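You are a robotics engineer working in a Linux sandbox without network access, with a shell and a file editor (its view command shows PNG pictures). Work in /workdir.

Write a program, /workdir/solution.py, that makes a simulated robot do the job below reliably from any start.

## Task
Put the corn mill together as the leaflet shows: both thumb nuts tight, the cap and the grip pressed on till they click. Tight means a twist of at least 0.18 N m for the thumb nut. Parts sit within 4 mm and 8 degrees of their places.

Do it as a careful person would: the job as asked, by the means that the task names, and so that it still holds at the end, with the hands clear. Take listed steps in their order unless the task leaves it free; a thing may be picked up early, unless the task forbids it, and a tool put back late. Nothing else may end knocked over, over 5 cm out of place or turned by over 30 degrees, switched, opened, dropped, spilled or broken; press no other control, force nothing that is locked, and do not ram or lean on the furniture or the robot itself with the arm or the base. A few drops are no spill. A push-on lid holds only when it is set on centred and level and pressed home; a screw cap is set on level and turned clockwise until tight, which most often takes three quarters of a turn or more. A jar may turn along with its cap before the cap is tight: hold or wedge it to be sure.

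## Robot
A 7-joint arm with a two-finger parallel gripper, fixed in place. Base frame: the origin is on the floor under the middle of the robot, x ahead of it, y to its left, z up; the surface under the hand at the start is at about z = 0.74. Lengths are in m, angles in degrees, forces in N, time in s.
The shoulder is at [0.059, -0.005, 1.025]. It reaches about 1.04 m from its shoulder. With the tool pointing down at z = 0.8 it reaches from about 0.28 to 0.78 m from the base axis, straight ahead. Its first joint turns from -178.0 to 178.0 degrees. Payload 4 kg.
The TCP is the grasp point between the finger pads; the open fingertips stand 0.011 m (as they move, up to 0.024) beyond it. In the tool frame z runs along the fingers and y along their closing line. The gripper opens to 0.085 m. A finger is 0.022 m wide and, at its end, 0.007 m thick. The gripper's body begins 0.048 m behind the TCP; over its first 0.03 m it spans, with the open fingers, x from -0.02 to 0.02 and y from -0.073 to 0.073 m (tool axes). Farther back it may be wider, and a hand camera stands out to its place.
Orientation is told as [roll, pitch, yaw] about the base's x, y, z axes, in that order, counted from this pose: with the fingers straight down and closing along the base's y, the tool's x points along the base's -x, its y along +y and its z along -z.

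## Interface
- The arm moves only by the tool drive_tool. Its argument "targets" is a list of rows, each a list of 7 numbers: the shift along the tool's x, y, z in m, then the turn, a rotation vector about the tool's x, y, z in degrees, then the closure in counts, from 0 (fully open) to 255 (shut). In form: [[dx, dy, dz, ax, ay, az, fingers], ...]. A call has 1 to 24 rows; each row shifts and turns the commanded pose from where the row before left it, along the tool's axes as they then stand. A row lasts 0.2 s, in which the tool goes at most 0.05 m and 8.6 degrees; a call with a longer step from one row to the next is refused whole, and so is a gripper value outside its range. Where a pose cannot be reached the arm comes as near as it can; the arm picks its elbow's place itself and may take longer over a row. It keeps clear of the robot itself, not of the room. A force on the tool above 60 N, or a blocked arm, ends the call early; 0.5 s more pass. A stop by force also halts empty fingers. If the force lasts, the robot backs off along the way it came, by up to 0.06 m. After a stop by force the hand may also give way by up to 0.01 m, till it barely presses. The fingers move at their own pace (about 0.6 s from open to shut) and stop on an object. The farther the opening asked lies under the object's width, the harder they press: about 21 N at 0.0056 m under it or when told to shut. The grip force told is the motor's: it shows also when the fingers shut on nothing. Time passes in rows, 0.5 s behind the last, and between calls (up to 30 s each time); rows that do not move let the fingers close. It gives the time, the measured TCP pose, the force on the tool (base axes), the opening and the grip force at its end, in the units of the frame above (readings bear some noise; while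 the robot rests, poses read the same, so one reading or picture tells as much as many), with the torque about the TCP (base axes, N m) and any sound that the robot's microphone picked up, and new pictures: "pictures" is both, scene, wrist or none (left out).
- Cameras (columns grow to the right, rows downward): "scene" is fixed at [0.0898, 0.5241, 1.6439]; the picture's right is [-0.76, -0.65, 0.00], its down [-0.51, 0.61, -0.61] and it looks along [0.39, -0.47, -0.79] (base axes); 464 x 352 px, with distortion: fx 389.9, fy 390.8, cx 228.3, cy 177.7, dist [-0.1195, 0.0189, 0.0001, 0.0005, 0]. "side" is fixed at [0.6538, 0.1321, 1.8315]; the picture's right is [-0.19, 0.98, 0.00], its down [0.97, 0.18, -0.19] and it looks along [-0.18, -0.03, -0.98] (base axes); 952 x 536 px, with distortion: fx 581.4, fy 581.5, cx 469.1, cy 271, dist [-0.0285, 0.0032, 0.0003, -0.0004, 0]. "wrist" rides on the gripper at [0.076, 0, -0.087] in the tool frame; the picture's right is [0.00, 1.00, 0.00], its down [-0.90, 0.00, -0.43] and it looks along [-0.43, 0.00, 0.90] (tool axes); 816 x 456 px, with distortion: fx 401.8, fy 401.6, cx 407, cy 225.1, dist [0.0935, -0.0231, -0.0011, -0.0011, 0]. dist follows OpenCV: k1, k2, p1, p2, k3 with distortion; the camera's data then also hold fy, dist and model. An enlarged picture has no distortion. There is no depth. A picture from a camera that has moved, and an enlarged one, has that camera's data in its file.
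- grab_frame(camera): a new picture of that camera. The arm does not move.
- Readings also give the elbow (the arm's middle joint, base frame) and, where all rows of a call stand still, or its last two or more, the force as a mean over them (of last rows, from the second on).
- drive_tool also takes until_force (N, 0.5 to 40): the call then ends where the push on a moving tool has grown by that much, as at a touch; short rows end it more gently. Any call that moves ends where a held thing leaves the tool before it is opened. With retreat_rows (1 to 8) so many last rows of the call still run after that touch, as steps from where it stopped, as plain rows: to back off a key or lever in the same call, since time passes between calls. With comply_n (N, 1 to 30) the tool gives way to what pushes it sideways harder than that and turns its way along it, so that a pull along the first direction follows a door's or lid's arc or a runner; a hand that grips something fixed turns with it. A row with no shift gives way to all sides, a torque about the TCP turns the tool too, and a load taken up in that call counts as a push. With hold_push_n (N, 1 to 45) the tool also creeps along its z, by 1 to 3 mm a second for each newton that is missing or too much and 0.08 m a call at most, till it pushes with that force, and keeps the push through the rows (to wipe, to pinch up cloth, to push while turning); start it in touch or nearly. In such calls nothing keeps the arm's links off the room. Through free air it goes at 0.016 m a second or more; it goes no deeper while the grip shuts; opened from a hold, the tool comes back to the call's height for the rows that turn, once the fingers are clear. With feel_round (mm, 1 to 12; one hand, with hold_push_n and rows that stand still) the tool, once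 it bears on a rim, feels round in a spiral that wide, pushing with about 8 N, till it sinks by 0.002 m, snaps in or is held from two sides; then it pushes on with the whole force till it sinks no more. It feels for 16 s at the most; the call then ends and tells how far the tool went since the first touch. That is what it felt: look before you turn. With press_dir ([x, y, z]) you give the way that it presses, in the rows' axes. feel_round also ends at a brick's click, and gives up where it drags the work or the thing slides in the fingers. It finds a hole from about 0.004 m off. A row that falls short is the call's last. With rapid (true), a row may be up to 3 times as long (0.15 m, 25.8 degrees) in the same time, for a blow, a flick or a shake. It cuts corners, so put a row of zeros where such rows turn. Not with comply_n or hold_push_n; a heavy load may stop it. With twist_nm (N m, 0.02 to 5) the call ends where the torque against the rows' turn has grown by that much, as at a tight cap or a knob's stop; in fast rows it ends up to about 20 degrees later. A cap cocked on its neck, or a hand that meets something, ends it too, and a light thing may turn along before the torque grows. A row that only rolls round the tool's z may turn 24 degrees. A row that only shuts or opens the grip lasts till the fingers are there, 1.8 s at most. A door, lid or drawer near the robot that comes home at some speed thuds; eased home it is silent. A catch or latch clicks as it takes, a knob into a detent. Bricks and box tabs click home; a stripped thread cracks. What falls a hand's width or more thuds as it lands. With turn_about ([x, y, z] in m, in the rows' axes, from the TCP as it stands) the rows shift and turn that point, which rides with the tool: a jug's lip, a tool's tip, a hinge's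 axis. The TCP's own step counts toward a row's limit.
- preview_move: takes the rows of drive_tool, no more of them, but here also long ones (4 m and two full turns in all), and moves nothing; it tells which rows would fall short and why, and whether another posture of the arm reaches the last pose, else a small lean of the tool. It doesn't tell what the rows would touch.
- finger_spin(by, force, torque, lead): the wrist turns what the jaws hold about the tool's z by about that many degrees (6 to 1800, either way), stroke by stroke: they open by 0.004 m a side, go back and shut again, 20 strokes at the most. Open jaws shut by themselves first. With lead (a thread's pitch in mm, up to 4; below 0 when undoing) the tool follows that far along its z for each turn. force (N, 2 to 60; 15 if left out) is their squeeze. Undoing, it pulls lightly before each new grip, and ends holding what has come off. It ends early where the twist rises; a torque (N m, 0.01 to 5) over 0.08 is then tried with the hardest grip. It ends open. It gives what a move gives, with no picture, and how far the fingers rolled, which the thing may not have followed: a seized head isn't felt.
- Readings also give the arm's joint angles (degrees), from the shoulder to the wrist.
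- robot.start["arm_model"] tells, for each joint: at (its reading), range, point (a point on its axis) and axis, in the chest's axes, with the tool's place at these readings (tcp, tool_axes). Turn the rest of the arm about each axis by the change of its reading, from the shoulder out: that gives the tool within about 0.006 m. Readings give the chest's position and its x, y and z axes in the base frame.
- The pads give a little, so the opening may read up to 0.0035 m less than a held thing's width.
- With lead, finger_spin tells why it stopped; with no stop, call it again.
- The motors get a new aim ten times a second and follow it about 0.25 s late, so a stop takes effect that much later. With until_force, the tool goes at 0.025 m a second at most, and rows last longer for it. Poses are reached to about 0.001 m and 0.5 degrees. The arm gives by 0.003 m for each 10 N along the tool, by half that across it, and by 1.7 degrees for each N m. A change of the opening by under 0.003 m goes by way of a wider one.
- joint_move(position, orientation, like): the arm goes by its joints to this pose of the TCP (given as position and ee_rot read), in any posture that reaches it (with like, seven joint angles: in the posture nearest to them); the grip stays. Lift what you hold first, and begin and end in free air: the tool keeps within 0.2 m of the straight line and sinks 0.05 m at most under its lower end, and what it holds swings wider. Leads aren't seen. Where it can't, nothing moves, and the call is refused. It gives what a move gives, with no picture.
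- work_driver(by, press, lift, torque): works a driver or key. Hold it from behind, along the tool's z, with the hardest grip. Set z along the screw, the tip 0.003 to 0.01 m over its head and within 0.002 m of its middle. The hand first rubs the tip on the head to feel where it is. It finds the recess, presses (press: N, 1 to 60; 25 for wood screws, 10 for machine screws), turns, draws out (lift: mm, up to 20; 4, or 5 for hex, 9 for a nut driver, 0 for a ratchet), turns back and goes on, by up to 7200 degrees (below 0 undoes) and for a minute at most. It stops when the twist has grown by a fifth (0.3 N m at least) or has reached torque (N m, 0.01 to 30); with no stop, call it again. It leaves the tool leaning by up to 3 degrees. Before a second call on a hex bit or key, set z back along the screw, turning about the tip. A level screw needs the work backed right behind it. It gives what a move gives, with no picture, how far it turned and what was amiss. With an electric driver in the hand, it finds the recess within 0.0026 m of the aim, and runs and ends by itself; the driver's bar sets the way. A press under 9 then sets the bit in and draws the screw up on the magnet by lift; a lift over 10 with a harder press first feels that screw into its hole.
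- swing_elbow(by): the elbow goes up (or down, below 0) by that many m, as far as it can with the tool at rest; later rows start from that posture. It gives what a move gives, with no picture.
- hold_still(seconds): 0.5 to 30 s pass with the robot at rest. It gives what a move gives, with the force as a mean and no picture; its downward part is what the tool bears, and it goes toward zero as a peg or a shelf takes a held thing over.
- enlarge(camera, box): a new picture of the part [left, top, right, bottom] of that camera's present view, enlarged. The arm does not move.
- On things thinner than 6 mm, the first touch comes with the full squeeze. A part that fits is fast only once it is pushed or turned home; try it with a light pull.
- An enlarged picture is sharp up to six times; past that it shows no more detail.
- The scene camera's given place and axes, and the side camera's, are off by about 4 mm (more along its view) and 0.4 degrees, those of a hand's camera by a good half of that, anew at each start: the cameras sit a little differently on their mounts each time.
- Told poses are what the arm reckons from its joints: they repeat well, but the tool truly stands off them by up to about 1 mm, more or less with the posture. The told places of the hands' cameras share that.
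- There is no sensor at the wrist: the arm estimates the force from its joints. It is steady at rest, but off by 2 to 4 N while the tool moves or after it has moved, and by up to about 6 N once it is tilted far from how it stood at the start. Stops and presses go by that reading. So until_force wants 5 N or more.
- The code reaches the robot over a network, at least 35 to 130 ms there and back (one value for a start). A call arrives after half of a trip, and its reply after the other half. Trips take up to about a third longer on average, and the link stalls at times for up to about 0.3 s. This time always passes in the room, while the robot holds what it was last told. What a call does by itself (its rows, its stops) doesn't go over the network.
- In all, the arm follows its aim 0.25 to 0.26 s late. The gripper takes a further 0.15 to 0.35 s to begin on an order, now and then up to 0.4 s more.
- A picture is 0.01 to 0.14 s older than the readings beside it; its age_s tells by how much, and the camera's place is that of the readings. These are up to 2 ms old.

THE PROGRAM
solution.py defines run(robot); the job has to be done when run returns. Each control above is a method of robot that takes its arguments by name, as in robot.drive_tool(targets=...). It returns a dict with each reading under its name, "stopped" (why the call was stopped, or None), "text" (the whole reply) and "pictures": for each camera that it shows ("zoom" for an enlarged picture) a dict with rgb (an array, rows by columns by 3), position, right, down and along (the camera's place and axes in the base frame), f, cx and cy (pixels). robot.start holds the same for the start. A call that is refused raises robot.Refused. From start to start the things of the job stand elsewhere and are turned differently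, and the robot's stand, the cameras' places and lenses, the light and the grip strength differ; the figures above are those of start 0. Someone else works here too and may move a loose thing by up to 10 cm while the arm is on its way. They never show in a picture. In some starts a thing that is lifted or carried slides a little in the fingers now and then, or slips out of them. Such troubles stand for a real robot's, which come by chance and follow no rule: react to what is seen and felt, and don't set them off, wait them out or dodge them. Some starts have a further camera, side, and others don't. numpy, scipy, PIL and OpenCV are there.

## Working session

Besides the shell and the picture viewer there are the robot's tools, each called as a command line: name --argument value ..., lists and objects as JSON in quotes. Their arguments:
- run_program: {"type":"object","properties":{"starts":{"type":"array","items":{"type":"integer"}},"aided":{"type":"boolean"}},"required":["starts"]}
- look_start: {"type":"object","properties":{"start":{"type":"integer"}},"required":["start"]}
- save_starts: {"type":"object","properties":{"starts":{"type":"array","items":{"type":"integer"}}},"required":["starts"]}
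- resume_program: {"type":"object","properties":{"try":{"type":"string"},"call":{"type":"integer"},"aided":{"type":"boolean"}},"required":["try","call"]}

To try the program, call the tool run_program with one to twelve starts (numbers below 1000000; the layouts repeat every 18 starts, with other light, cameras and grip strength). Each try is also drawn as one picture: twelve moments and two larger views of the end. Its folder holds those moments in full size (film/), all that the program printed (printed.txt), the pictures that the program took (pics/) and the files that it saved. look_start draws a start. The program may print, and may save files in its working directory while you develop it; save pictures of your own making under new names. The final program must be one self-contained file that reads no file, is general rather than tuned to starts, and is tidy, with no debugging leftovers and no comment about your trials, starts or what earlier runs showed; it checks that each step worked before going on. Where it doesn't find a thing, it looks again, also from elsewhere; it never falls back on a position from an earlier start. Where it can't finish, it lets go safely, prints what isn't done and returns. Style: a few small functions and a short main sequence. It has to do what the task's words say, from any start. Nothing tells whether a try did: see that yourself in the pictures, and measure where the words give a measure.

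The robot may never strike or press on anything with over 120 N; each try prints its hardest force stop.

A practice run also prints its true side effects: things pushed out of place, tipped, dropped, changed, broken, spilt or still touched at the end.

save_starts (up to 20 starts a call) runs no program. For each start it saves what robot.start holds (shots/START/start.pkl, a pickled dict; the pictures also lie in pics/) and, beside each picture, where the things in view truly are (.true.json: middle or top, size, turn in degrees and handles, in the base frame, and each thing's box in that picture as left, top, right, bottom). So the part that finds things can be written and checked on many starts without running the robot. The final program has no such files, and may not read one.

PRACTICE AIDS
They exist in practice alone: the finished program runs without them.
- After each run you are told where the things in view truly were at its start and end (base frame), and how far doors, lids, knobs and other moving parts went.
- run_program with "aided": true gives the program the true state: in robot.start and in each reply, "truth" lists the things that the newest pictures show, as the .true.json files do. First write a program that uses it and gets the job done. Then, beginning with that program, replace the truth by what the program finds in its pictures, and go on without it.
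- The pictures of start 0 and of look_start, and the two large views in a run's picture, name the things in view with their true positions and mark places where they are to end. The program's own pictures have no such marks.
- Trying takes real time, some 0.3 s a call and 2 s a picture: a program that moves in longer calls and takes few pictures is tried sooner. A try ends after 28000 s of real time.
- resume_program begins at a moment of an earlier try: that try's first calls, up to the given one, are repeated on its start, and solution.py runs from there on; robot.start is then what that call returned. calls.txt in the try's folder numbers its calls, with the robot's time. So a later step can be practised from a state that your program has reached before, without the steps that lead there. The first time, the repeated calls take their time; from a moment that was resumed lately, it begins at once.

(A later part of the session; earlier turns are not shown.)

```bash
cd /workdir && wc -l src/*.py && cat src/00_head.py src/10_geom.py
```

```text
    11 src/00_head.py
   240 src/10_geom.py
   182 src/20_parts.py
   153 src/30_fit.py
   125 src/35_search.py
    73 src/37_heap.py
   171 src/40_arm.py
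   188 src/50_bench.py
   294 src/55_look.py
   251 src/60_handle.py
   364 src/70_steps.py
    50 src/80_main.py
  2102 total
"""Puts the corn mill together."""
import collections
import functools
import itertools

import cv2
import numpy as np
from scipy.spatial import ConvexHull
from scipy.spatial.transform import Rotation


# ---------------------------------------------------------------- poses

X, Y, Z = np.eye(3)
MM = 1e-3


def unit(v):
    return v / (np.linalg.norm(v, axis=-1, keepdims=True) + 1e-12)


def turn(axis, degrees):
    return cv2.Rodrigues(unit(np.asarray(axis, float)) * np.radians(degrees))[0]


def rotvec(R):
    return Rotation.from_matrix(R).as_rotvec()


def angle_of(R):
    return np.degrees(np.arccos(np.clip((np.trace(R[:3, :3]) - 1) / 2, -1, 1)))


def between(a, b):
    return np.degrees(np.arccos(np.clip(unit(a) @ unit(b), -1, 1)))


def swing(a, b):
    """The shortest rotation that takes direction a to direction b."""
    axis = np.cross(a, b)
    if np.linalg.norm(axis) < 1e-9:
        axis = np.cross(a, X if abs(a[0]) < 0.9 else Y)
    return turn(axis, between(a, b))


def pose(p=(0, 0, 0), R=np.eye(3)):
    T = np.eye(4)
    T[:3, :3], T[:3, 3] = R, p
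    return T


def inverse(T):
    return pose(-T[:3, :3].T @ T[:3, 3], T[:3, :3].T)


def apply(T, points):
    return points @ T[:3, :3].T + T[:3, 3]


def shifted(T, by):
    return pose(T[:3, 3] + by, T[:3, :3])


def heading(v):
    return np.degrees(np.arctan2(v[1], v[0]))


def tilt_of(T):
    return between(T[:3, 2], Z)


def wrap(degrees, period=360):
    return (degrees + period / 2) % period - period / 2


# ---------------------------------------------------------------- solids (given in mm)

class Box:
    def __init__(self, x0, x1, y0, y1, z0, z1):
        self.low, self.high = np.array([x0, y0, z0]) * MM, np.array([x1, y1, z1]) * MM

    def distance(self, points):
        d = np.abs(points - (self.low + self.high) / 2) - (self.high - self.low) / 2
        return np.linalg.norm(np.maximum(d, 0), axis=-1) + np.minimum(d.max(-1), 0)

    def edges(self, gap):
        """Rows of: point, tangent, the normals of the two faces, crease flag, length."""
        rows, axes = [], np.eye(3)
        for i, a, b in itertools.product(range(3), (-1, 1), (-1, 1)):
            j, k, size = (i + 1) % 3, (i + 2) % 3, self.high - self.low
            count = int(size[i] / gap + 0.73) or 1
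            middle = (self.low + self.high + a * size * axes[j] + b * size * axes[k]) / 2
            for s in (np.arange(count) + 0.5) / count - 0.5:
                rows.append([*(middle + s * size * axes[i]), *axes[i], *(a * axes[j]), *(b * axes[k]), 1,
                             size[i] / count])
        return np.array(rows)


class Lathe:
    """A turned solid; its (radius, height) outline runs counter-clockwise."""

    def __init__(self, outline, x=0, y=0, R=np.eye(3), z=0):
        self.outline, self.T = np.array(outline, float) * MM, pose(np.array([x, y, z]) * MM, R)
        r, (z0, z1) = self.outline[:, 0].max(), (self.outline[:, 1].min(), self.outline[:, 1].max())
        corners = apply(self.T, np.array(list(itertools.product((-r, r), (-r, r), (z0, z1)))))
        self.low, self.high = corners.min(0), corners.max(0)

    def distance(self, points):
        local = apply(inverse(self.T), points)
        r, z = np.hypot(local[..., 0], local[..., 1]), local[..., 2]
        square, inside = np.full(r.shape, np.inf), np.zeros(r.shape, bool)
        for (r0, z0), (r1, z1) in zip(self.outline, np.roll(self.outline, -1, 0)):
            if r0 or r1:
                t = np.clip(((r - r0) * (r1 - r0) + (z - z0) * (z1 - z0)) / ((r1 - r0) ** 2 + (z1 - z0) ** 2), 0, 1)
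                square = np.minimum(square, (r - r0 - t * (r1 - r0)) ** 2 + (z - z0 - t * (z1 - z0)) ** 2)
                if z0 != z1:
                    inside ^= ((z0 > z) != (z1 > z)) & (r < r0 + (z - z0) * (r1 - r0) / (z1 - z0))
        return np.sqrt(square) * np.where(inside, -1, 1)

    def edges(self, gap):
        along = np.roll(self.outline, -1, 0) - self.outline
        normals, rows = unit(along[:, ::-1] * [1, -1]), []

        def spun(v, a):
            return np.stack([v[0] * np.cos(a), v[0] * np.sin(a), v[1] + 0 * a], 1)

        for i, (corner, step) in enumerate(zip(self.outline, along)):
            if corner[0]:
                count = max(12, int(2 * np.pi * corner[0] / gap))
                a = np.arange(count) * 2 * np.pi / count
                rows.append(np.c_[spun(corner, a), spun((1, 0), a + np.pi / 2), spun(normals[i - 1], a),
                                  spun(normals[i], a), np.full(count, normals[i - 1] @ normals[i] < 0.76),
                                  np.full(count, 2 * np.pi * corner[0] / count)])
            if abs(normals[i, 0]) > 0.05 and corner[0] + abs(step[0]):
                count, a = int(np.linalg.norm(step) / gap + 0.73) or 1, np.radians(np.arange(0, 360, 9))
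                for s in (np.arange(count) + 0.5) / count:
                    rows.append(np.c_[spun(corner + s * step, a), spun(unit(step), a),
                                      spun(normals[i], a - np.radians(4.5)), spun(normals[i], a + np.radians(4.5)),
                                      0 * a, 0 * a + np.linalg.norm(step) / count])
        rows = np.vstack(rows)
        rows[:, :12] = (rows[:, :12].reshape(-1, 4, 3) @ self.T[:3, :3].T).reshape(-1, 12)
        rows[:, :3] += self.T[:3, 3]
        return rows


class Link:
    """A bar with round ends that runs from a to b in the y-z plane."""

    def __init__(self, a, b, radius, half_width):
        self.a, self.b, self.radius, self.half = np.array(a) * MM, np.array(b) * MM, radius * MM, half_width * MM
        self.low = np.r_[-self.half, np.minimum(self.a, self.b) - self.radius]
        self.high = np.r_[self.half, np.maximum(self.a, self.b) + self.radius]

    def distance(self, points):
        off, run = points[..., 1:] - self.a, self.b - self.a
        flat = np.linalg.norm(off - np.clip(off @ run / (run @ run), 0, 1)[..., None] * run, axis=-1) - self.radius
        side = np.abs(points[..., 0]) - self.half
        return np.hypot(np.maximum(flat, 0), np.maximum(side, 0)) + np.minimum(np.maximum(flat, side), 0)


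def rod(radius, z0, z1, **place):
    return Lathe([(0, z0), (radius, z0), (radius, z1), (0, z1)], **place)


def tube(inner, outer, z0, z1):
    return Lathe([(inner, z0), (outer, z0), (outer, z1), (inner, z1)])


def hole(radius, x, z, side):
    """The edge rows of a round hole in a face that looks up (side 1) or down (side -1)."""
    a = np.radians(np.arange(0, 360, 20))
    c, s, o = np.cos(a), np.sin(a), np.zeros(len(a))
    return np.c_[(x + radius * c) * MM, radius * s * MM, o + z * MM, -s, c, o, o, o, o + side, o, o, o + side,
                 o + 1, o + 2 * np.pi * radius * MM / len(a)]


def seam(start, end, normal):
    """The edge rows of a straight mark on a face."""
    start, end = np.array(start) * MM, np.array(end) * MM
    count = int(np.linalg.norm(end - start) / (1.5 * MM) + 0.73)
    return np.array([[*(start + s * (end - start)), *unit(end - start), *normal, *normal, 1,
                      np.linalg.norm(end - start) / count] for s in (np.arange(count) + 0.5) / count])


class Shape:
    """A union of solids, with samples of the edges that can show in a picture."""

    def __init__(self, solids, marks=(), gap=1.5):
        self.solids, self.marks, self.gap = solids, list(marks), gap * MM
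        self.low = np.min([s.low for s in solids], 0)
        self.high = np.max([s.high for s in solids], 0)
        self.middle, self.radius = (self.low + self.high) / 2, np.linalg.norm(self.high - self.low) / 2

    def distance(self, points):
        return np.min([s.distance(points) for s in self.solids], 0)

    def edges(self):
        rows = np.vstack([s.edges(self.gap) for s in self.solids])
        free = [self.distance(rows[:, :3] + 0.4 * MM * rows[:, k:k + 3]) > 0.2 * MM for k in (6, 9)]
        return np.vstack([rows[free[0] & free[1]], *self.marks])

    def cloud(self):
        """Points spread over the surface."""
        parts = []
        for solid in self.solids:
            step = np.clip(np.linalg.norm(solid.high - solid.low) / 25, 2.5 * MM, 7 * MM)
            ranges = [np.linspace(a, b, int((b - a) / step) + 2) for a, b in zip(solid.low, solid.high)]
            points = np.stack(np.meshgrid(*ranges), -1).reshape(-1, 3)
            points = points[np.abs(solid.distance(points)) < 0.6 * step]
            slope = np.stack([solid.distance(points + e) - solid.distance(points - e) for e in np.eye(3) * 1e-5], 1)
            parts.append(points - solid.distance(points)[:, None] * unit(slope))
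        points = np.vstack(parts)
        return points[self.distance(points) > -0.5 * MM]

    def gap_to(self, points, limit):
        """The least distance to any of the points (in this shape's frame), up to the limit."""
        points = points[((points > self.low - limit) & (points < self.high + limit)).all(1)]
        for solid in self.solids:
            near = points[((points > solid.low - max(limit, 0)) & (points < solid.high + max(limit, 0))).all(1)]
            if len(near):
                limit = min(limit, solid.distance(near).min())
        return limit

    def hull(self):
        return self.cloud[ConvexHull(self.cloud).vertices]

    def hides(self, points, eye):
        """Which of the points (in this shape's frame) lie behind the shape as seen from the eye."""
        ray = unit(eye - points)
        t0, t1 = (self.low - points) / (ray + 1e-12), (self.high - points) / (ray + 1e-12)
        at = np.maximum(np.minimum(t0, t1).max(1), 0.8 * MM)
        end = np.minimum(np.maximum(t0, t1).min(1), np.linalg.norm(eye - points, axis=1) - 30 * MM)
        hidden, live = np.zeros(len(points), bool), np.flatnonzero(at < end)
        while len(live):
            steps = np.minimum(at[live, None] + np.arange(8) * 1.5 * MM, end[live, None])
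            d = self.distance(points[live, None] + steps[..., None] * ray[live, None])
            hidden[live] = d.min(1) < -0.15 * MM
            at[live] += 12 * MM + np.maximum(d[:, -1] - 1.5 * MM, 0)
            live = live[~hidden[live] & (at[live] < end[live])]
        return hidden

    def outline(self, eye):
        """The edge rows that show from an eye given in this shape's frame."""
        rows = self.edges
        ray = unit(eye - rows[:, :3])
        a, b = (ray * rows[:, 6:9]).sum(1), (ray * rows[:, 9:12]).sum(1)
        rows = rows[((a > 0) != (b > 0)) | ((rows[:, 12] > 0) & (np.maximum(a, b) > 0))]
        return rows[~self.hides(rows[:, :3], eye)]
```

```bash
cd /workdir && cat src/20_parts.py
```

```text
# ---------------------------------------------------------------- the mill's parts and the hand

TABLE = 0.74
POST, CRANK_ARM = 68, 95

BODY = Shape([Box(-84.3, 84.3, -74.3, 74.3, 0, 12), Box(-81.7, 81.7, -65.7, 65.7, 74.3, 82),
              Box(-70, -30, -60, 60, 12, 74.3), Box(30, 70, -60, 60, 12, 74.3), Box(-30, 30, -60, 60, 56, 74.3),
              Box(-30, 30, 48, 60, 12, 56), tube(29, 35.9, 82, 92),
              *(rod(7, 82, 152.4, x=x) for x in (-POST, POST)), *(rod(3, 152.4, 171, x=x) for x in (-POST, POST))],
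             gap=2.5)
DRAWER = Shape([Box(-27.8, -24.2, -33, 61, 0, 40), Box(24.2, 27.8, -33, 61, 0, 40), Box(-24.2, 24.2, 57.4, 61, 0, 40),
                Box(-24.2, 24.2, -33, -29.4, 0, 40), Box(-24.2, 24.2, -29.4, 57.4, 0, 4),
                Box(-27.8, 27.8, -41, -33, 0, 40),
                Lathe([(0, 0), (4, 0), (4, 9), (8.5, 10.3), (8.5, 19.3), (0, 19.3)], y=-41, z=20.5, R=turn(X, 90))], gap=2)
RING = Shape([tube(19.6, 28, 0, 25.5)])
SPINDLE = Shape([Lathe([(0, 0), (17.5, 0), (17.5, 2.7), (6, 28.2), (6, 99), (0, 99)]), Box(-3.8, 3.8, -3.8, 3.8, 99, 115),
                 rod(2.5, 115, 125.6)], gap=1.2)
HOPPER = Shape([Lathe([(29.3, 0), (32.3, 0), (32.3, 16.4), (50.4, 38.5), (50.4, 52), (47.1, 52), (47.1, 40),
                       (29.3, 17.5)])], gap=2)
BAR = Shape([Box(-82, 82, -12, 12, 0, 10)], [hole(r, x, z, side) for r, x in ((6.5, 0), (3.6, POST), (3.6, -POST))
                                             for z, side in ((10, 1), (0, -1))])
NUT = Shape([Lathe([(3.3, 0), (8, 0), (8, 4.8), (13.6, 4.8), (13.6, 14.4), (13.1, 15.5), (3.3, 15.5)])], gap=1)
CRANK = Shape([Box(-12, 12, -12, -4.2, 0, 14), Box(-12, 12, 4.2, 12, 0, 14), Box(-12, -4.2, -4.2, 4.2, 0, 14),
               Box(4.2, 12, -4.2, 4.2, 0, 14), Box(12, 90, -6.6, 6.6, 0, 10), rod(11.6, 0, 10, x=CRANK_ARM),
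               rod(3.5, 10, 30, x=CRANK_ARM)])
CAP = Shape([Lathe([(2.8, 0), (10.8, 0), (10.8, 13), (9.3, 16), (4.5, 18.6), (0, 19), (0, 12), (2.8, 12)])], gap=1)
GRIP = Shape([Lathe([(4, 0), (11.9, 0), (11.9, 23.5), (15, 27.5), (15, 35.7), (12.6, 39.2), (6, 41.7), (0, 42), (0, 22),
                     (4, 22)])], gap=1)
BOARD = Shape([Box(-125, 125, -125, 125, 0, 12)], gap=4)
PIN = Shape([rod(2.5, 117, 126.4)], gap=0.5)
TOWER = Shape([rod(51, 92, 144), Box(-82, 82, -14, 14, 152, 178), Box(-12, 107, -12, 12, 178, 218)])
PILLAR = Shape([rod(1, 0, 150)])
LEAFLET = Shape([Box(-210, 210, 0, 4, 3, 303)], gap=5)

CAMERA = pose(np.array([75.6, 0, -87.6]) * MM, turn(Y, -25.49) @ turn(Z, 90))
OPEN = 85.2


def fingertip(width):
    """How far (mm) the fingertips stand beyond the TCP at this opening (mm)."""
    return np.sqrt(57 ** 2 - ((width - 11) / 2) ** 2) - 32.9


def pads(width):
    tip, inner = fingertip(width), width / 2
    sides = [sorted([s * inner, s * (inner + 6.75)]) for s in (-1, 1)]
    return Shape([Box(-11, 11, *y, tip - 37.5, tip - 2.5) for y in sides],
                 [seam([11, y, tip - 37.5], [11, y, tip - 2.5], X) for y in (inner + 1.6, -inner - 1.6)], gap=1)


@functools.cache
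def hand(width):
    tip, inner = fingertip(width), width / 2
    joint, heel = np.array([inner + 7.2, tip - 44.2]), np.array([inner + 25.1, tip - 50.7])
    knuckle = np.radians(-6.8 + 45.8 * (1 - width / OPEN))
    elbow = np.array([30.6 + 31.7 * np.cos(knuckle), -83.8 + 31.7 * np.sin(knuckle)])
    links = [((12.7, -77.3), joint, 6, 19.5), (joint, heel, 6.5, 9), (heel, elbow, 6.5, 13.5),
             (elbow, (30.6, -83.8), 6.5, 13.5)]
    solids = [Box(-20, 20, -38, 38, -100, -62), rod(43, -145, -82), rod(48, -340, -145),
              Box(-60, 0, -19, 19, -135, -85), Box(40, 104, -25, 25, -135, -76), Box(0, 92, -55, 55, -215, -150)]
    for s in (-1, 1):
        solids += [Box(-11, 11, *sorted([s * inner, s * (inner + 7)]), tip - 37.5, tip),
                   Box(-7.5, 7.5, *sorted([s * (inner + 7), s * (inner + 13.5)]), tip - 44, tip - 7)]
        solids += [Link(np.multiply(a, (s, 1)), np.multiply(b, (s, 1)), r, half) for a, b, r, half in links]
    return Shape(solids)


class Grasp:
    """T is where the tool stands in a part's frame when it holds it, and take where it stands before it shuts."""

    def __init__(self, T, width, lean, cost, take=None):
        self.T, self.width, self.lean, self.cost, self.take = T, width, lean, cost, T if take is None else take

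    @functools.cache
    def misses(self, shape, spare):
        """Whether the hand is clear of the shape while it is open by spare mm a side."""
        return bool(hand(min(round(self.width + 2 * spare), 85)).gap_to(apply(inverse(self.take), shape.cloud), MM) >= MM)


def grasps(width, low, high, spot=(0, 0), flat=0, wanted=12, cost=0.0, both=False, tips=None):
    """Grasps that close along the part's y on a face from height low to high, flat mm to each side of spot."""
    face = np.array([(x, z) for x in np.linspace(-flat, flat, 5) for z in np.linspace(low, high, 25)])
    found = []
    for lean, side, tip in itertools.product((0, 12, -12, 24, -24, 35, -35, 45, -45, 60, -60, 75, -75, 90, -90),
                                             (0, 4, -4, 7, -7), tips or np.arange(low - 2, high - 2, 2.0)):
        R = turn(Y, lean) @ DOWN
        end = np.array([0, 0, tip]) + side * R[:, 0] + 5 * (abs(lean) > 60) * R[:, 2]
        across, back = ((face - end[::2]) @ R[::2, k] for k in (0, 2))
        touching = face[(np.abs(across) < 10.5) & (back < -0.5) & (back > -35)]
        length = np.ptp(touching[:, 1]) if len(touching) else 0
        if length >= 0.38 * wanted and (side * lean > 0 or not side or abs(lean) >= 45):
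            T = pose((end + [*spot, 0] - fingertip(width) * R[:, 2]) * MM, R)
            price = cost + 3 * max(0, 1 - length / wanted) + (lean / 50) ** 2 + abs(side) / 12 + 0.01 * (high - tip)
            found += [Grasp(T @ pose(R=turn(Z, a)), width, lean, price) for a in ((0, 180) if both else (0,))]
    return found


def turned(found, R, about=(0, 0, 0), lean=None):
    """The same grasps, turned about a point (mm) of the part; lean then tells from which side they come."""
    pivot = pose(np.array(about) * MM)
    return [Grasp(pivot @ pose(R=R) @ inverse(pivot) @ g.T, g.width, lean or g.lean, g.cost) for g in found]


def all_round(found, about):
    """The grasps, and the same from below."""
    return found + turned(found, turn(Y, 180), about, 180)


def askew(found, spot):
    """The grasps that lean far, begun at a slant about the spot: the part swings in line as the fingers shut."""
    pivot = pose(np.r_[spot, 0] * MM)
    return [Grasp(g.T, g.width, g.lean, g.cost + 2, pivot @ pose(R=turn(Z, a)) @ inverse(pivot) @ g.T)
            for g in found if abs(g.lean) in (35, 45) for a in (-14, 14)]


class Thing:
    """A thing on the table: T is its pose if known, and score how well it matched in a close look."""

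    def __init__(self, name, shape, tint, period=360, rests=(), grasps=(), home=(0, 0, 0), entry=(0,), lean=0, rocks=()):
        """period is the turn about its z that changes nothing, rests are the other ways it can lie, and rocks
        the ways from which it settles upright. home is a part's place on the mill, entry the heights over it at
        which the part meets a close fit, and lean how far the hand may lean while putting it there."""
        self.name, self.shape, self.tint, self.period, self.rests = name, shape, tint, period, [np.eye(3), *rests]
        self.grasps, self.rocks, self.roll = sorted(grasps, key=lambda g: g.cost), rocks, 44 if rocks else 30
        self.good = 0.38 if name in ("spindle", "drawer") else 0.5
        self.home, self.entry, self.lean = pose(np.array(home) * MM), np.array(entry) * MM, lean
        self.T, self.score, self.mounted, self.misses, self.fell = None, None, False, [], None

    @property
    def middle(self):
        return apply(self.T, self.shape.middle)

    def alike(self, T):
        """The poses that look like T; for a round thing that leans, one of them has its y level."""
        if self.period < 90 and 2 < tilt_of(T) < 178:
            T = T @ pose(R=turn(Z, heading(T[2, :2])))
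        return [T @ pose(R=turn(Z, a)) for a in range(0, 360, self.period)]

    def resting(self, R, spot, level):
        """Its pose when it lies turned by R on a level, with its middle over the spot."""
        return pose(np.r_[(spot - R @ self.shape.middle)[:2], level - (self.shape.hull @ R[2]).min()], R)


def tipped(axis, *angles):
    return [turn(axis, a) for a in angles]


def edgewise(thickness, half, x):
    """Grasps across the thickness of a part that lies on either of its long sides."""
    found = grasps(thickness, -half, half, (x, 0), 9, 9, both=True)
    return [Grasp(pose(thickness / 2 * MM * Z) @ g.T, g.width, 90, g.cost)
            for a in (90, -90) for g in turned(found, turn(X, a))]


def mill_parts():
    """The loose parts, in the leaflet's order."""
    drawer, bar = all_round(grasps(56, 4, 40, (-30, 0), 8, 20, both=True), (-30, 0, 22)), edgewise(10, 12, 22)
    for spot in itertools.product((-15, 20), (-26, 26)):
        drawer += grasps(3.6, 20, 40, spot, 8, 16, 1.5, True, (22, 28))
    drawer = turned(drawer + edgewise(40, 28, -25), turn(Z, 90))
    for x in (0, 22, -22, 40, -40):
        across = grasps(24, 0, 10, (x, 0), 9, 7, abs(x) / 40, True)
        bar += across + askew(across, (x, 0))
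    crank = all_round(grasps(24, 0, 14, (0, 0), 9, 10, both=True), (0, 0, 7)) + edgewise(10, 6.6, 32) \
        + all_round(grasps(13.2, 0, 10, (32, 0), 9, 7, 1.0, True), (32, 0, 5))
    hopper = grasps(4.6, 40, 52, (0, 48.3), wanted=10, both=True) \
        + turned(grasps(64.6, 0, 16, wanted=10), turn(Y, 180), (0, 0, 8), 180)
    nut = all_round(grasps(28, 5, 15, wanted=10), (0, 0, 10))
    return [Thing("drawer", DRAWER, "wood", 360, [*tipped(Y, 90, -90, 180), turn(X, -90)], drawer, (0, -26, 12), (0,), 35,
                  tipped(Y, 48, -48)),
            Thing("ring", RING, "grey", 15, tipped(Y, 90), grasps(55, 1, 25), (0, 0, 82), (10,), 35),
            Thing("spindle", SPINDLE, "grey", 15, tipped(Y, 97),
                  grasps(12, 45, 98, wanted=28, tips=range(50, 90, 6)), (0, 0, 82), (25.5,), 24),
            Thing("hopper", HOPPER, "copper", 15, tipped(Y, 65, 180), hopper, (0, 0, 92), (116, 16), 35),
            Thing("bar", BAR, "red", 180, tipped(X, 90), bar, (0, 0, 152.4), (55.5, 19), 35, tipped(X, 52)),
            *(Thing("nut", NUT, "brass", 15, tipped(Y, 90, 180), nut, (x, 0, 162.4), (9,), 0) for x in (-POST, POST)),
            Thing("crank", CRANK, "grey", 360, [*tipped(X, 90, -90), *tipped(Y, 171, -90)], crank, (0, 0, 181), (27,), 35,
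                  tipped(X, 48, -48)),
            Thing("cap", CAP, "brass", 15, tipped(Y, 90), grasps(22, 0, 13, wanted=9), (0, 0, 198.8), (9,), 0),
            Thing("grip", GRIP, "brown", 15, tipped(Y, 84),
                  grasps(30, 27, 36, wanted=8, tips=range(10, 30, 3)), (CRANK_ARM, 0, 191), (20,), 24)]
```

```bash
cd /workdir && cat src/30_fit.py src/35_search.py src/37_heap.py
```

```text
# ---------------------------------------------------------------- fitting shapes to pictures

class Mount:
    """The correction of the hand camera's told pose, and how well it is known."""

    def __init__(self):
        self.T, self.stiff = np.eye(4), np.diag(1 / spread(2.5, 0.3) ** 2)


class View:
    """An undistorted picture with its camera; covers are the posed shapes that may hide things in it."""

    def __init__(self, picture, mount, covers=()):
        right, down, along = (np.array(picture[k], float) for k in ("right", "down", "along"))
        R = Rotation.from_matrix(np.stack([right, down, along], 1)).as_matrix()
        self.told, self.mount, self.covers = pose(picture["position"], R), mount, list(covers)
        self.rgb, self.f, self.centre = picture["rgb"], picture["f"], np.array([picture["cx"], picture["cy"]])
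        self.size, self.slopes, self.sway = np.array(self.rgb.shape[1::-1]), {}, np.eye(4)

    @property
    def T(self):
        return self.told @ self.mount.T @ self.sway

    def project(self, points):
        local = apply(inverse(self.T), points)
        depth = np.maximum(local[..., 2], 1e-3)
        return local[..., :2] / depth[..., None] * self.f + self.centre, depth

    def on_level(self, pixels, z):
        ray = np.concatenate([(np.asarray(pixels) - self.centre) / self.f, np.ones(np.shape(pixels)[:-1] + (1,))], -1)
        ray, eye = ray @ self.T[:3, :3].T, self.T[:3, 3]
        return eye + ray * ((z - eye[2]) / np.minimum(ray[..., 2:], -0.05))

    def shows(self, points, others=(), margin=3):
        pixels, _ = self.project(points)
        seen = ((pixels > margin) & (pixels < self.size - 1 - margin)).all(1)
        for shape, T in [*self.covers, *others]:
            back, index = inverse(T), np.flatnonzero(seen)
            seen[index] = ~shape.hides(apply(back, points[index]), apply(back, self.T[:3, 3]))
        return seen

    def gradients(self, blur):
        """The colour's slopes along columns and rows, in 1/8000 per width of the blur."""
        if blur not in self.slopes:
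            soft = cv2.GaussianBlur(np.log(self.rgb.astype(np.float32) + 25), (0, 0), blur)
            self.slopes[blur] = [cv2.Sobel(soft, -1, *d, scale=1000 * np.hypot(blur, 0.9)).astype(np.int16)
                                 for d in ((1, 0), (0, 1))]
        return self.slopes[blur]


def sample(image, pixels):
    flat = pixels.reshape(-1, 2).astype(np.float32)
    padded = np.resize(flat, (len(flat) // 512 + 1, 512, 2))
    values = cv2.remap(image, padded, None, cv2.INTER_LINEAR, borderMode=cv2.BORDER_REPLICATE)
    return values.reshape(-1, *image.shape[2:])[:len(flat)].reshape(pixels.shape[:-1] + image.shape[2:])


def edge_strength(view, pixels, normal, blur, faint=0.03):
    gx, gy = (sample(g, pixels) / np.float32(8000) for g in view.gradients(blur))
    nx, ny = normal[..., :1], normal[..., 1:]
    across, along = np.linalg.norm(gx * nx + gy * ny, axis=-1), np.linalg.norm(gy * nx - gx * ny, axis=-1)
    clean = np.maximum(across - 1.5 * along, 0)
    return across, clean ** 2 / (clean ** 2 + faint ** 2)


def projected_edges(view, rows, T):
    pixels, depth = view.project(apply(T, rows[:, :3]))
    step = view.project(apply(T, rows[:, :3] + rows[:, 3:6] * MM))[0] - pixels
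    weight = rows[:, 13] / MM * np.minimum(np.linalg.norm(step, axis=1) * depth / view.f / MM, 1)
    return pixels, unit(step[:, ::-1] * [1, -1]), depth, weight


class Matches:
    """The picture's edges that lie across from each visible edge sample of a posed shape."""

    def __init__(self, view, shape, T, reach, others=()):
        rows = shape.outline(apply(inverse(T), view.T[:3, 3]))
        whole = projected_edges(view, rows, T)[3].sum()
        self.view, self.rows = view, rows[view.shows(apply(T, rows[:, :3]), others)]
        self.pixels, self.normal, depth, self.weight = projected_edges(view, self.rows, T)
        self.share = self.weight.sum() / max(whole, 1e-9)
        self.scale = view.project(apply(T, shape.middle))[1] / view.f
        span = max(2.5 * reach / self.scale, 3)
        blur = 0.8 * 2 ** int(np.clip(np.log2(span / 7), 0, 2))
        steps = np.arange(-int(span / blur) - 1, int(span / blur) + 2) * blur
        normal = self.normal[:, None]
        raw, good = edge_strength(view, self.pixels[:, None] + steps[:, None] * normal, normal, blur)
        a, b, c = raw[:, :-2], raw[:, 1:-1], raw[:, 2:]
        self.strength = good[:, 1:-1] * ((b > a) & (b >= c)) * (b / (raw.max(1, keepdims=True) + 1e-6)) ** 0.3
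        self.offset = steps[1:-1] + blur * np.clip((c - a) / np.maximum(4 * b - 2 * a - 2 * c, 1e-6), -0.5, 0.5)

    def pull(self, T, width):
        """For each sample: how far (m) its edge lies off, and how sure that is."""
        moved = ((self.view.project(apply(T, self.rows[:, :3]))[0] - self.pixels) * self.normal).sum(1)
        off = (self.offset - moved[:, None]) * self.scale
        chance = self.strength * np.exp(-0.5 * (off / max(width, 0.8 * self.scale)) ** 2)
        total = chance.sum(1)
        return (chance * off).sum(1) / (total + 1e-9), total / (total + 0.15), chance.max(1, initial=0)

    def directions(self, T):
        """World points, and the unit moves of them that shift the samples across their edges."""
        points = apply(T, self.rows[:, :3])
        local = apply(inverse(self.view.T), points)
        across = np.c_[self.normal, -(self.normal * local[:, :2]).sum(1) / local[:, 2]]
        return points, (across * (self.view.f * self.scale / local[:, 2:])) @ self.view.T[:3, :3].T


def spread(shift, degrees):
    return np.r_[np.broadcast_to(shift, 3) * MM, np.radians(np.broadcast_to(degrees, 3))]


def nudge(x):
    return pose(x[:3], cv2.Rodrigues(x[3:])[0])


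def fit(shape, start, views, loose, reaches=(3, 1.5, 0.7, 0.4), others=(), axes=np.eye(3), learn=False, pivot=None):
    """Moves a shape from the start pose till its edges lie on those of the pictures.

    loose is the expected error of the start pose along and about the axes, at the pivot or else the middle; with
    learn, the camera's mount is corrected too. Returns the pose and the share of edges that match."""
    pivot = shape.middle if pivot is None else pivot
    frame, mount, mounted = pose(apply(start, pivot), axes), views[0].mount, views[0].mount.T
    sway = spread(0.25, 0.02) if len(views) > 1 else spread(1e-4, 1e-5)
    stiff = np.diag(1 / np.r_[loose, spread(1e-4, 1e-5), np.tile(sway, len(views))] ** 2)
    if learn:
        stiff[6:12, 6:12] = mount.stiff
    T, x = start, np.zeros(len(stiff))
    for reach in np.array(reaches) * MM:
        found = [Matches(view, shape, T, reach, others) for view in views]
        for width in reach * np.array([1.0, 1.0, 0.8, 0.7, 0.6]):
            H, g = stiff.copy(), -stiff @ x
            for i, m in enumerate(found):
                off, sure, _ = m.pull(T, width)
                (points, across), eye = m.directions(T), m.view.T
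                camera = -np.c_[across @ eye[:3, :3], np.cross(points - eye[:3, 3], across) @ eye[:3, :3]]
                J = np.c_[across @ axes, np.cross(points - apply(T, pivot), across) @ axes, camera, camera]
                w = m.weight * sure / (12 * max(width, 0.8 * m.scale) ** 2)
                index = np.r_[:12, 12 + 6 * i:18 + 6 * i]
                H[np.ix_(index, index)] += J.T @ (J * w[:, None])
                g[index] += J.T @ (w * off)
            x = x + 1.3 * np.linalg.solve(H, g)
            T = frame @ nudge(x[:6]) @ inverse(frame) @ start
            mount.T = mounted @ nudge(x[6:12] * learn)
            for i, view in enumerate(views):
                view.sway = nudge(x[12 + 6 * i:18 + 6 * i])
    if learn:
        mount.stiff = np.linalg.inv(np.linalg.inv(H)[6:12, 6:12] + np.diag(spread(0.1, 0.03) ** 2))
    matched = sum(m.weight @ m.pull(T, 0.5 * MM)[2] for m in found) / max(sum(m.weight.sum() for m in found), 1e-9)
    for view in views:
        view.sway = np.eye(4)
    return T, matched * min(1, max(m.share for m in found) / 0.2)


# ---------------------------------------------------------------- searching the table

# For each tint, the ranges of its redness and its yellowness.
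TINTS = {"wood": (-0.13, 0.07, 0.15, 0.55), "grey": (-0.07, 0.13, -0.3, 0.21), "brass": (-0.9, -0.09, 0.5, 2.5),
         "copper": (0.06, 0.6, 0.48, 1.5), "red": (0.3, 1.5, -0.3, 0.42), "brown": (0.07, 0.3, 0.18, 0.6)}


def tint_share(colours, tint):
    red, green, blue = np.moveaxis(np.log(colours.astype(np.float32) + 8), -1, 0)
    yellowness = green - blue
    redness, (r0, r1, y0, y1) = red - green - 0.6 * yellowness, TINTS[tint]
    inside = np.minimum(np.minimum(redness - r0, r1 - redness), np.minimum(yellowness - y0, y1 - yellowness) / 2)
    return np.clip(inside / 0.05 + 0.5, 0, 1)


def cover_mask(view, covers):
    mask = np.zeros(view.rgb.shape[:2], np.uint8)
    for shape, T in covers:
        for solid in shape.solids:
            pixels, depth = view.project(apply(T, solid_hull(solid)))
            if (depth > 0.02).sum() > 2:
                cv2.fillConvexPoly(mask, cv2.convexHull(pixels[depth > 0.02].astype(np.int32)), 1)
    return cv2.dilate(mask, np.ones((7, 7), np.uint8)) > 0


@functools.cache
def solid_hull(solid):
    return Shape([solid]).hull


@functools.cache
def stencil(thing, rest):
    """How a resting thing shows from above: edge points, their tangents, points on it and points around it."""
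    T, shape = thing.resting(thing.rests[rest], np.zeros(3), 0), thing.shape
    eyes = apply(inverse(T), np.array([(0, 0, 1), (0.3, 0, 1), (-0.3, 0, 1), (0, 0.3, 1), (0, -0.3, 1)]))
    rows = np.vstack([shape.outline(eye) for eye in eyes])
    rows = rows[apply(T, rows[:, :3])[:, 2] < 0.13]
    rows = rows[np.argsort(np.arctan2(*apply(T, rows[:, :3])[:, :2].T))]
    rows = rows[np.searchsorted(np.cumsum(rows[:, 13]), (np.arange(50) + 0.5) / 50 * rows[:, 13].sum())]
    tops = apply(T, shape.cloud[~shape.hides(shape.cloud, eyes[0])])
    tops, luck = tops[tops[:, 2] < 0.13], np.random.default_rng(0)
    around = luck.choice(tops, 600) + unit(luck.normal(size=(600, 3)) * [1, 1, 0]) * 9 * MM
    around = around[shape.distance(apply(inverse(T), around)) > 6 * MM]
    around = around[~shape.hides(apply(inverse(T), around), eyes[0])]
    return apply(T, rows[:, :3]), rows[:, 3:6] @ T[:3, :3].T, luck.choice(tops, 25), luck.choice(around, 25)


class Survey:
    """The edges and tints that pictures from above agree on, on a grid of level layers over the table."""
    CELL, LAYER, CORNER, SIZE, RIM = 4 * MM, 6 * MM, np.array([-0.2, -1.0]), (310, 470), 30000

    def __init__(self, views):
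        self.views, self.layers = views, {}
        self.spots = np.indices(self.SIZE).reshape(2, -1).T * self.CELL + self.CORNER
        self.maps = [self.features(view) for view in views]
        for view, features in zip(views, self.maps):
            features[cover_mask(view, view.covers)] = features[[0, -1]] = features[:, [0, -1]] = 0

    def features(self, view):
        """Per pixel, from 0 to 50: edges that run in eight directions, any edge, the tints, and a one."""
        pixels = np.indices(view.size, np.float32).T
        normals = [unit(view.T[:3, :2].T @ turn(Z, 22.5 * k) @ Y).astype(np.float32) for k in range(8)]
        edges = [edge_strength(view, pixels, normal, 0.8, 0.06)[1] for normal in normals]
        edges = [cv2.blur(cv2.dilate(e, np.ones((3, 3))), (3, 3)) for e in [*edges, np.max(edges, 0) ** 2]]
        tints = [tint_share(cv2.blur(view.rgb, (2, 2)), tint) for tint in TINTS]
        return np.dstack([np.uint8(50 * m) for m in edges + tints] + [np.ones(pixels.shape[:2], np.uint8)])

    def cover(self, covers):
        """From now on leaves out what these posed shapes hide."""
        if covers:
            self.layers = {}
            for view, features in zip(self.views, self.maps):
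                features[cover_mask(view, covers)] = 0

    def layer(self, index):
        if index not in self.layers:
            total = np.zeros((len(self.spots), 16), np.float32)
            for view, features in zip(self.views, self.maps):
                pixels, _ = view.project(np.c_[self.spots, np.full(len(self.spots), TABLE + index * self.LAYER)])
                column, row = np.clip(np.rint(pixels), 0, view.size - 1).astype(int).T
                total += features[row, column]
            mean = np.uint8(total[:, :15] / (10 * total[:, 15:] + 1) + 0.5)
            self.layers[index] = np.pad(mean.T, ((0, 0), (self.RIM, self.RIM))).copy()
        return self.layers[index]

    def napkin(self):
        """The shape and pose of a mound that takes in the checked napkin, or two Nones."""
        layer = self.layer(4)[:, self.RIM:-self.RIM].reshape(-1, *self.SIZE).astype(np.float32) / 5
        edges, red = (cv2.blur(layer[k], (9, 9)) for k in (8, 9 + list(TINTS).index("red")))
        checked = cv2.morphologyEx(np.uint8((edges > 0.4) & (red > 0.08)), cv2.MORPH_OPEN, np.ones((13, 13)))
        count, labels, stats, _ = cv2.connectedComponentsWithStats(checked)
        if count > 1:
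            spots = self.spots[labels.ravel() == 1 + stats[1:, cv2.CC_STAT_AREA].argmax()]
            r = np.sqrt(len(spots) / np.pi) * self.CELL / MM
            return Shape([Lathe([(0, 0), (r, 0), (r, 20), (r - 15, 42), (0, 42)])]), pose([*spots.mean(0), TABLE])
        return None, None

    def total(self, points, channels):
        """For each spot, the sum of the channels at these offsets from it."""
        total = np.zeros(len(self.spots), np.uint8)
        starts = np.rint(points[:, :2] / self.CELL).astype(int) @ [self.SIZE[1], 1] + self.RIM
        for index, channel, start in zip(np.rint(points[:, 2] / self.LAYER).astype(int), channels, starts):
            total += self.layer(index)[channel, start:start + len(total)]
        return total.astype(np.int16)

    def proposals(self, thing, rest, level, count):
        """The likeliest poses of a thing that rests in this way on a level: (score, pose)."""
        edges, tangents, tops, around = stencil(thing, rest)
        period = thing.period if abs(thing.rests[rest][2, 2]) > 0.99 else 360
        yaws = np.linspace(0, period, int(np.radians(period) * thing.shape.radius / (7 * MM)) + 1, endpoint=False)
        tint, best = [9 + list(TINTS).index(thing.tint)] * 25, np.zeros(len(self.spots), np.int32)
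        for i, yaw in enumerate(yaws):
            T = pose((level - TABLE) * Z, turn(Z, yaw))
            runs = np.where(np.abs(tangents[:, 2]) > 0.9, 8, np.rint((heading(tangents.T) + yaw) / 22.5) % 8)
            score = 3 * self.total(apply(T, edges), runs.astype(int))
            if thing.tint != "wood":
                score += 3 * self.total(apply(T, tops), tint) - 3 * self.total(apply(T, around), tint)
            np.maximum(best, score.astype(np.int32) * 256 + i, out=best)
        grid = best.reshape(self.SIZE).astype(np.float32)
        peaks = np.flatnonzero((grid == cv2.dilate(grid, np.ones((7, 7)))) & (grid > 256 * 250))
        return [(best[k] // 256 / 750, thing.resting(turn(Z, yaws[best[k] % 256]) @ thing.rests[rest],
                                                     np.r_[self.spots[k], 0], level))
                for k in peaks[np.argsort(-best[peaks])[:count]]]


class Heap:
    """The search for a part that lies anyhow on or against other things, by the edges that those leave unexplained."""
    CELL, SIZE = 4 * MM, 160

    def __init__(self, part, middle, views, others):
        self.part, self.middle, self.views, self.luck = part, middle, views, np.random.default_rng()
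        points = np.vstack([apply(T, shape.cloud) for shape, T in others])
        heights = np.full((self.SIZE, self.SIZE), TABLE, np.float32)
        np.maximum.at(heights, self.cells(points), points[:, 2])
        self.heights = cv2.morphologyEx(heights, cv2.MORPH_CLOSE, np.ones((3, 3)))
        self.clues = [self.unexplained(view, others) for view in views]
        lengths = part.shape.edges[:, 13] * (1 + 2 * part.shape.edges[:, 12])
        self.rows = self.luck.choice(part.shape.edges, 300, p=lengths / lengths.sum())

    def cells(self, points):
        cells = np.rint((points[..., :2] - self.middle[:2]) / self.CELL).astype(int) + self.SIZE // 2
        return tuple(np.moveaxis(np.clip(cells, 0, self.SIZE - 1), -1, 0))

    def unexplained(self, view, others):
        """For eight directions, how far (pixels) the nearest such edge of the part's tint lies."""
        gx, gy = view.gradients(0.8)
        edges = (cv2.Canny(gx, gy, 250, 500, L2gradient=True) > 0) & ~cover_mask(view, view.covers)
        known = np.zeros(edges.shape, np.uint8)
        for shape, T in others:
            for pixel in view.project(apply(T, shape.outline(apply(inverse(T), view.T[:3, 3]))[:, :3]))[0]:
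                cv2.circle(known, np.clip(pixel, -9, 999).astype(int).tolist(), 3, 1, -1)
        edges &= (known == 0) & (cv2.dilate(tint_share(view.rgb, self.part.tint), np.ones((5, 5))) > 0.5)
        runs = np.degrees(np.angle(((gx + 1j * gy) ** 2).sum(2))) / 2 + 90
        return np.array([cv2.distanceTransform(np.uint8(~edges | (np.abs(wrap(runs - 22.5 * k, 180)) > 20)), cv2.DIST_L2, 3)
                         for k in range(8)])

    def support(self, R, spots, width):
        """How well the part's edges are borne out when it is turned by each R, with its middle at each spot."""
        rows, total = self.rows, 0
        for view, clues in zip(self.views, self.clues):
            toward, middle = view.T[:3, :3].T @ R, apply(inverse(view.T), spots)
            x, y, z = np.moveaxis(toward @ (rows[:, :3] - self.part.shape.middle).T + middle[..., None], 1, 0)
            run, eye = toward[:, :2] @ rows[:, 3:6].T, -(unit(middle)[:, None] @ toward)[:, 0]
            a, b = eye @ rows[:, 6:9].T, eye @ rows[:, 9:12].T
            weight = np.where(rows[:, 12] > 0, np.maximum(a, b) > 0, np.abs(a + b) < 0.4) * np.hypot(run[:, 0], run[:, 1])
            column, row = (np.clip(v / z * view.f + c, 0, n - 1).astype(int) for v, c, n in zip((x, y), view.centre, view.size))
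            off = clues[np.rint(np.arctan2(run[:, 1], run[:, 0]) * 8 / np.pi).astype(int) % 8, row, column] * z / view.f
            total = total + (weight * (np.exp(-0.5 * (off / width) ** 2) - 0.3)).sum(1)
        return total

    def strewn(self, count, reach):
        """Turns and spots of the part, dropped at random within reach of the middle."""
        luck, shape = self.luck, self.part.shape
        tips = luck.normal(size=(count, 3)) * luck.choice([0.03, 0.15, 0.4, 1.5], (count, 1))
        R = (Rotation.from_rotvec(luck.uniform(0, 2 * np.pi, (count, 1)) * Z) * Rotation.from_rotvec(tips)).as_matrix() \
            @ luck.choice([np.eye(3), *self.part.rests], count)
        spots = self.middle + luck.uniform(-reach, reach, (count, 3)) * [1, 1, 0]
        points = (luck.choice(shape.cloud, 150) - shape.middle) @ R.transpose(0, 2, 1) + spots[:, None]
        lifts = np.sort(self.heights[self.cells(points)] - points[..., 2], 1)
        return R, spots + lifts[np.arange(count), luck.choice([-1, -4, -12], count), None] * Z

    def guesses(self, reach):
        """The likeliest poses: the best of many random ones, each improved by small changes."""
        batches = [self.strewn(2000, reach) for _ in range(25)]
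        scores = np.concatenate([self.support(*batch, 5 * MM) for batch in batches])
        R, spots = (np.concatenate(values) for values in zip(*batches))
        for width, count in ((5, 400), (4, 400), (3, 200), (3, 200), (2, 100), (2, 50), (1.5, 30), (1.5, 12)):
            best = np.argsort(-scores)[:count]
            R, spots, scores = R[best], spots[best], np.full(count, -np.inf)
            for size in np.r_[0, self.luck.uniform(0.3, 1.2, 20)] * width * MM:
                tips = Rotation.from_rotvec(self.luck.normal(size=(count, 3)) * size / self.part.shape.radius)
                tried = tips.as_matrix() @ R, spots + self.luck.normal(size=(count, 3)) * size
                found = self.support(*tried, width * MM)
                better = found > scores
                R[better], spots[better], scores[better] = tried[0][better], tried[1][better], found[better]
        return [pose(spot - turned @ self.part.shape.middle, turned) for turned, spot in zip(R, spots)]
```

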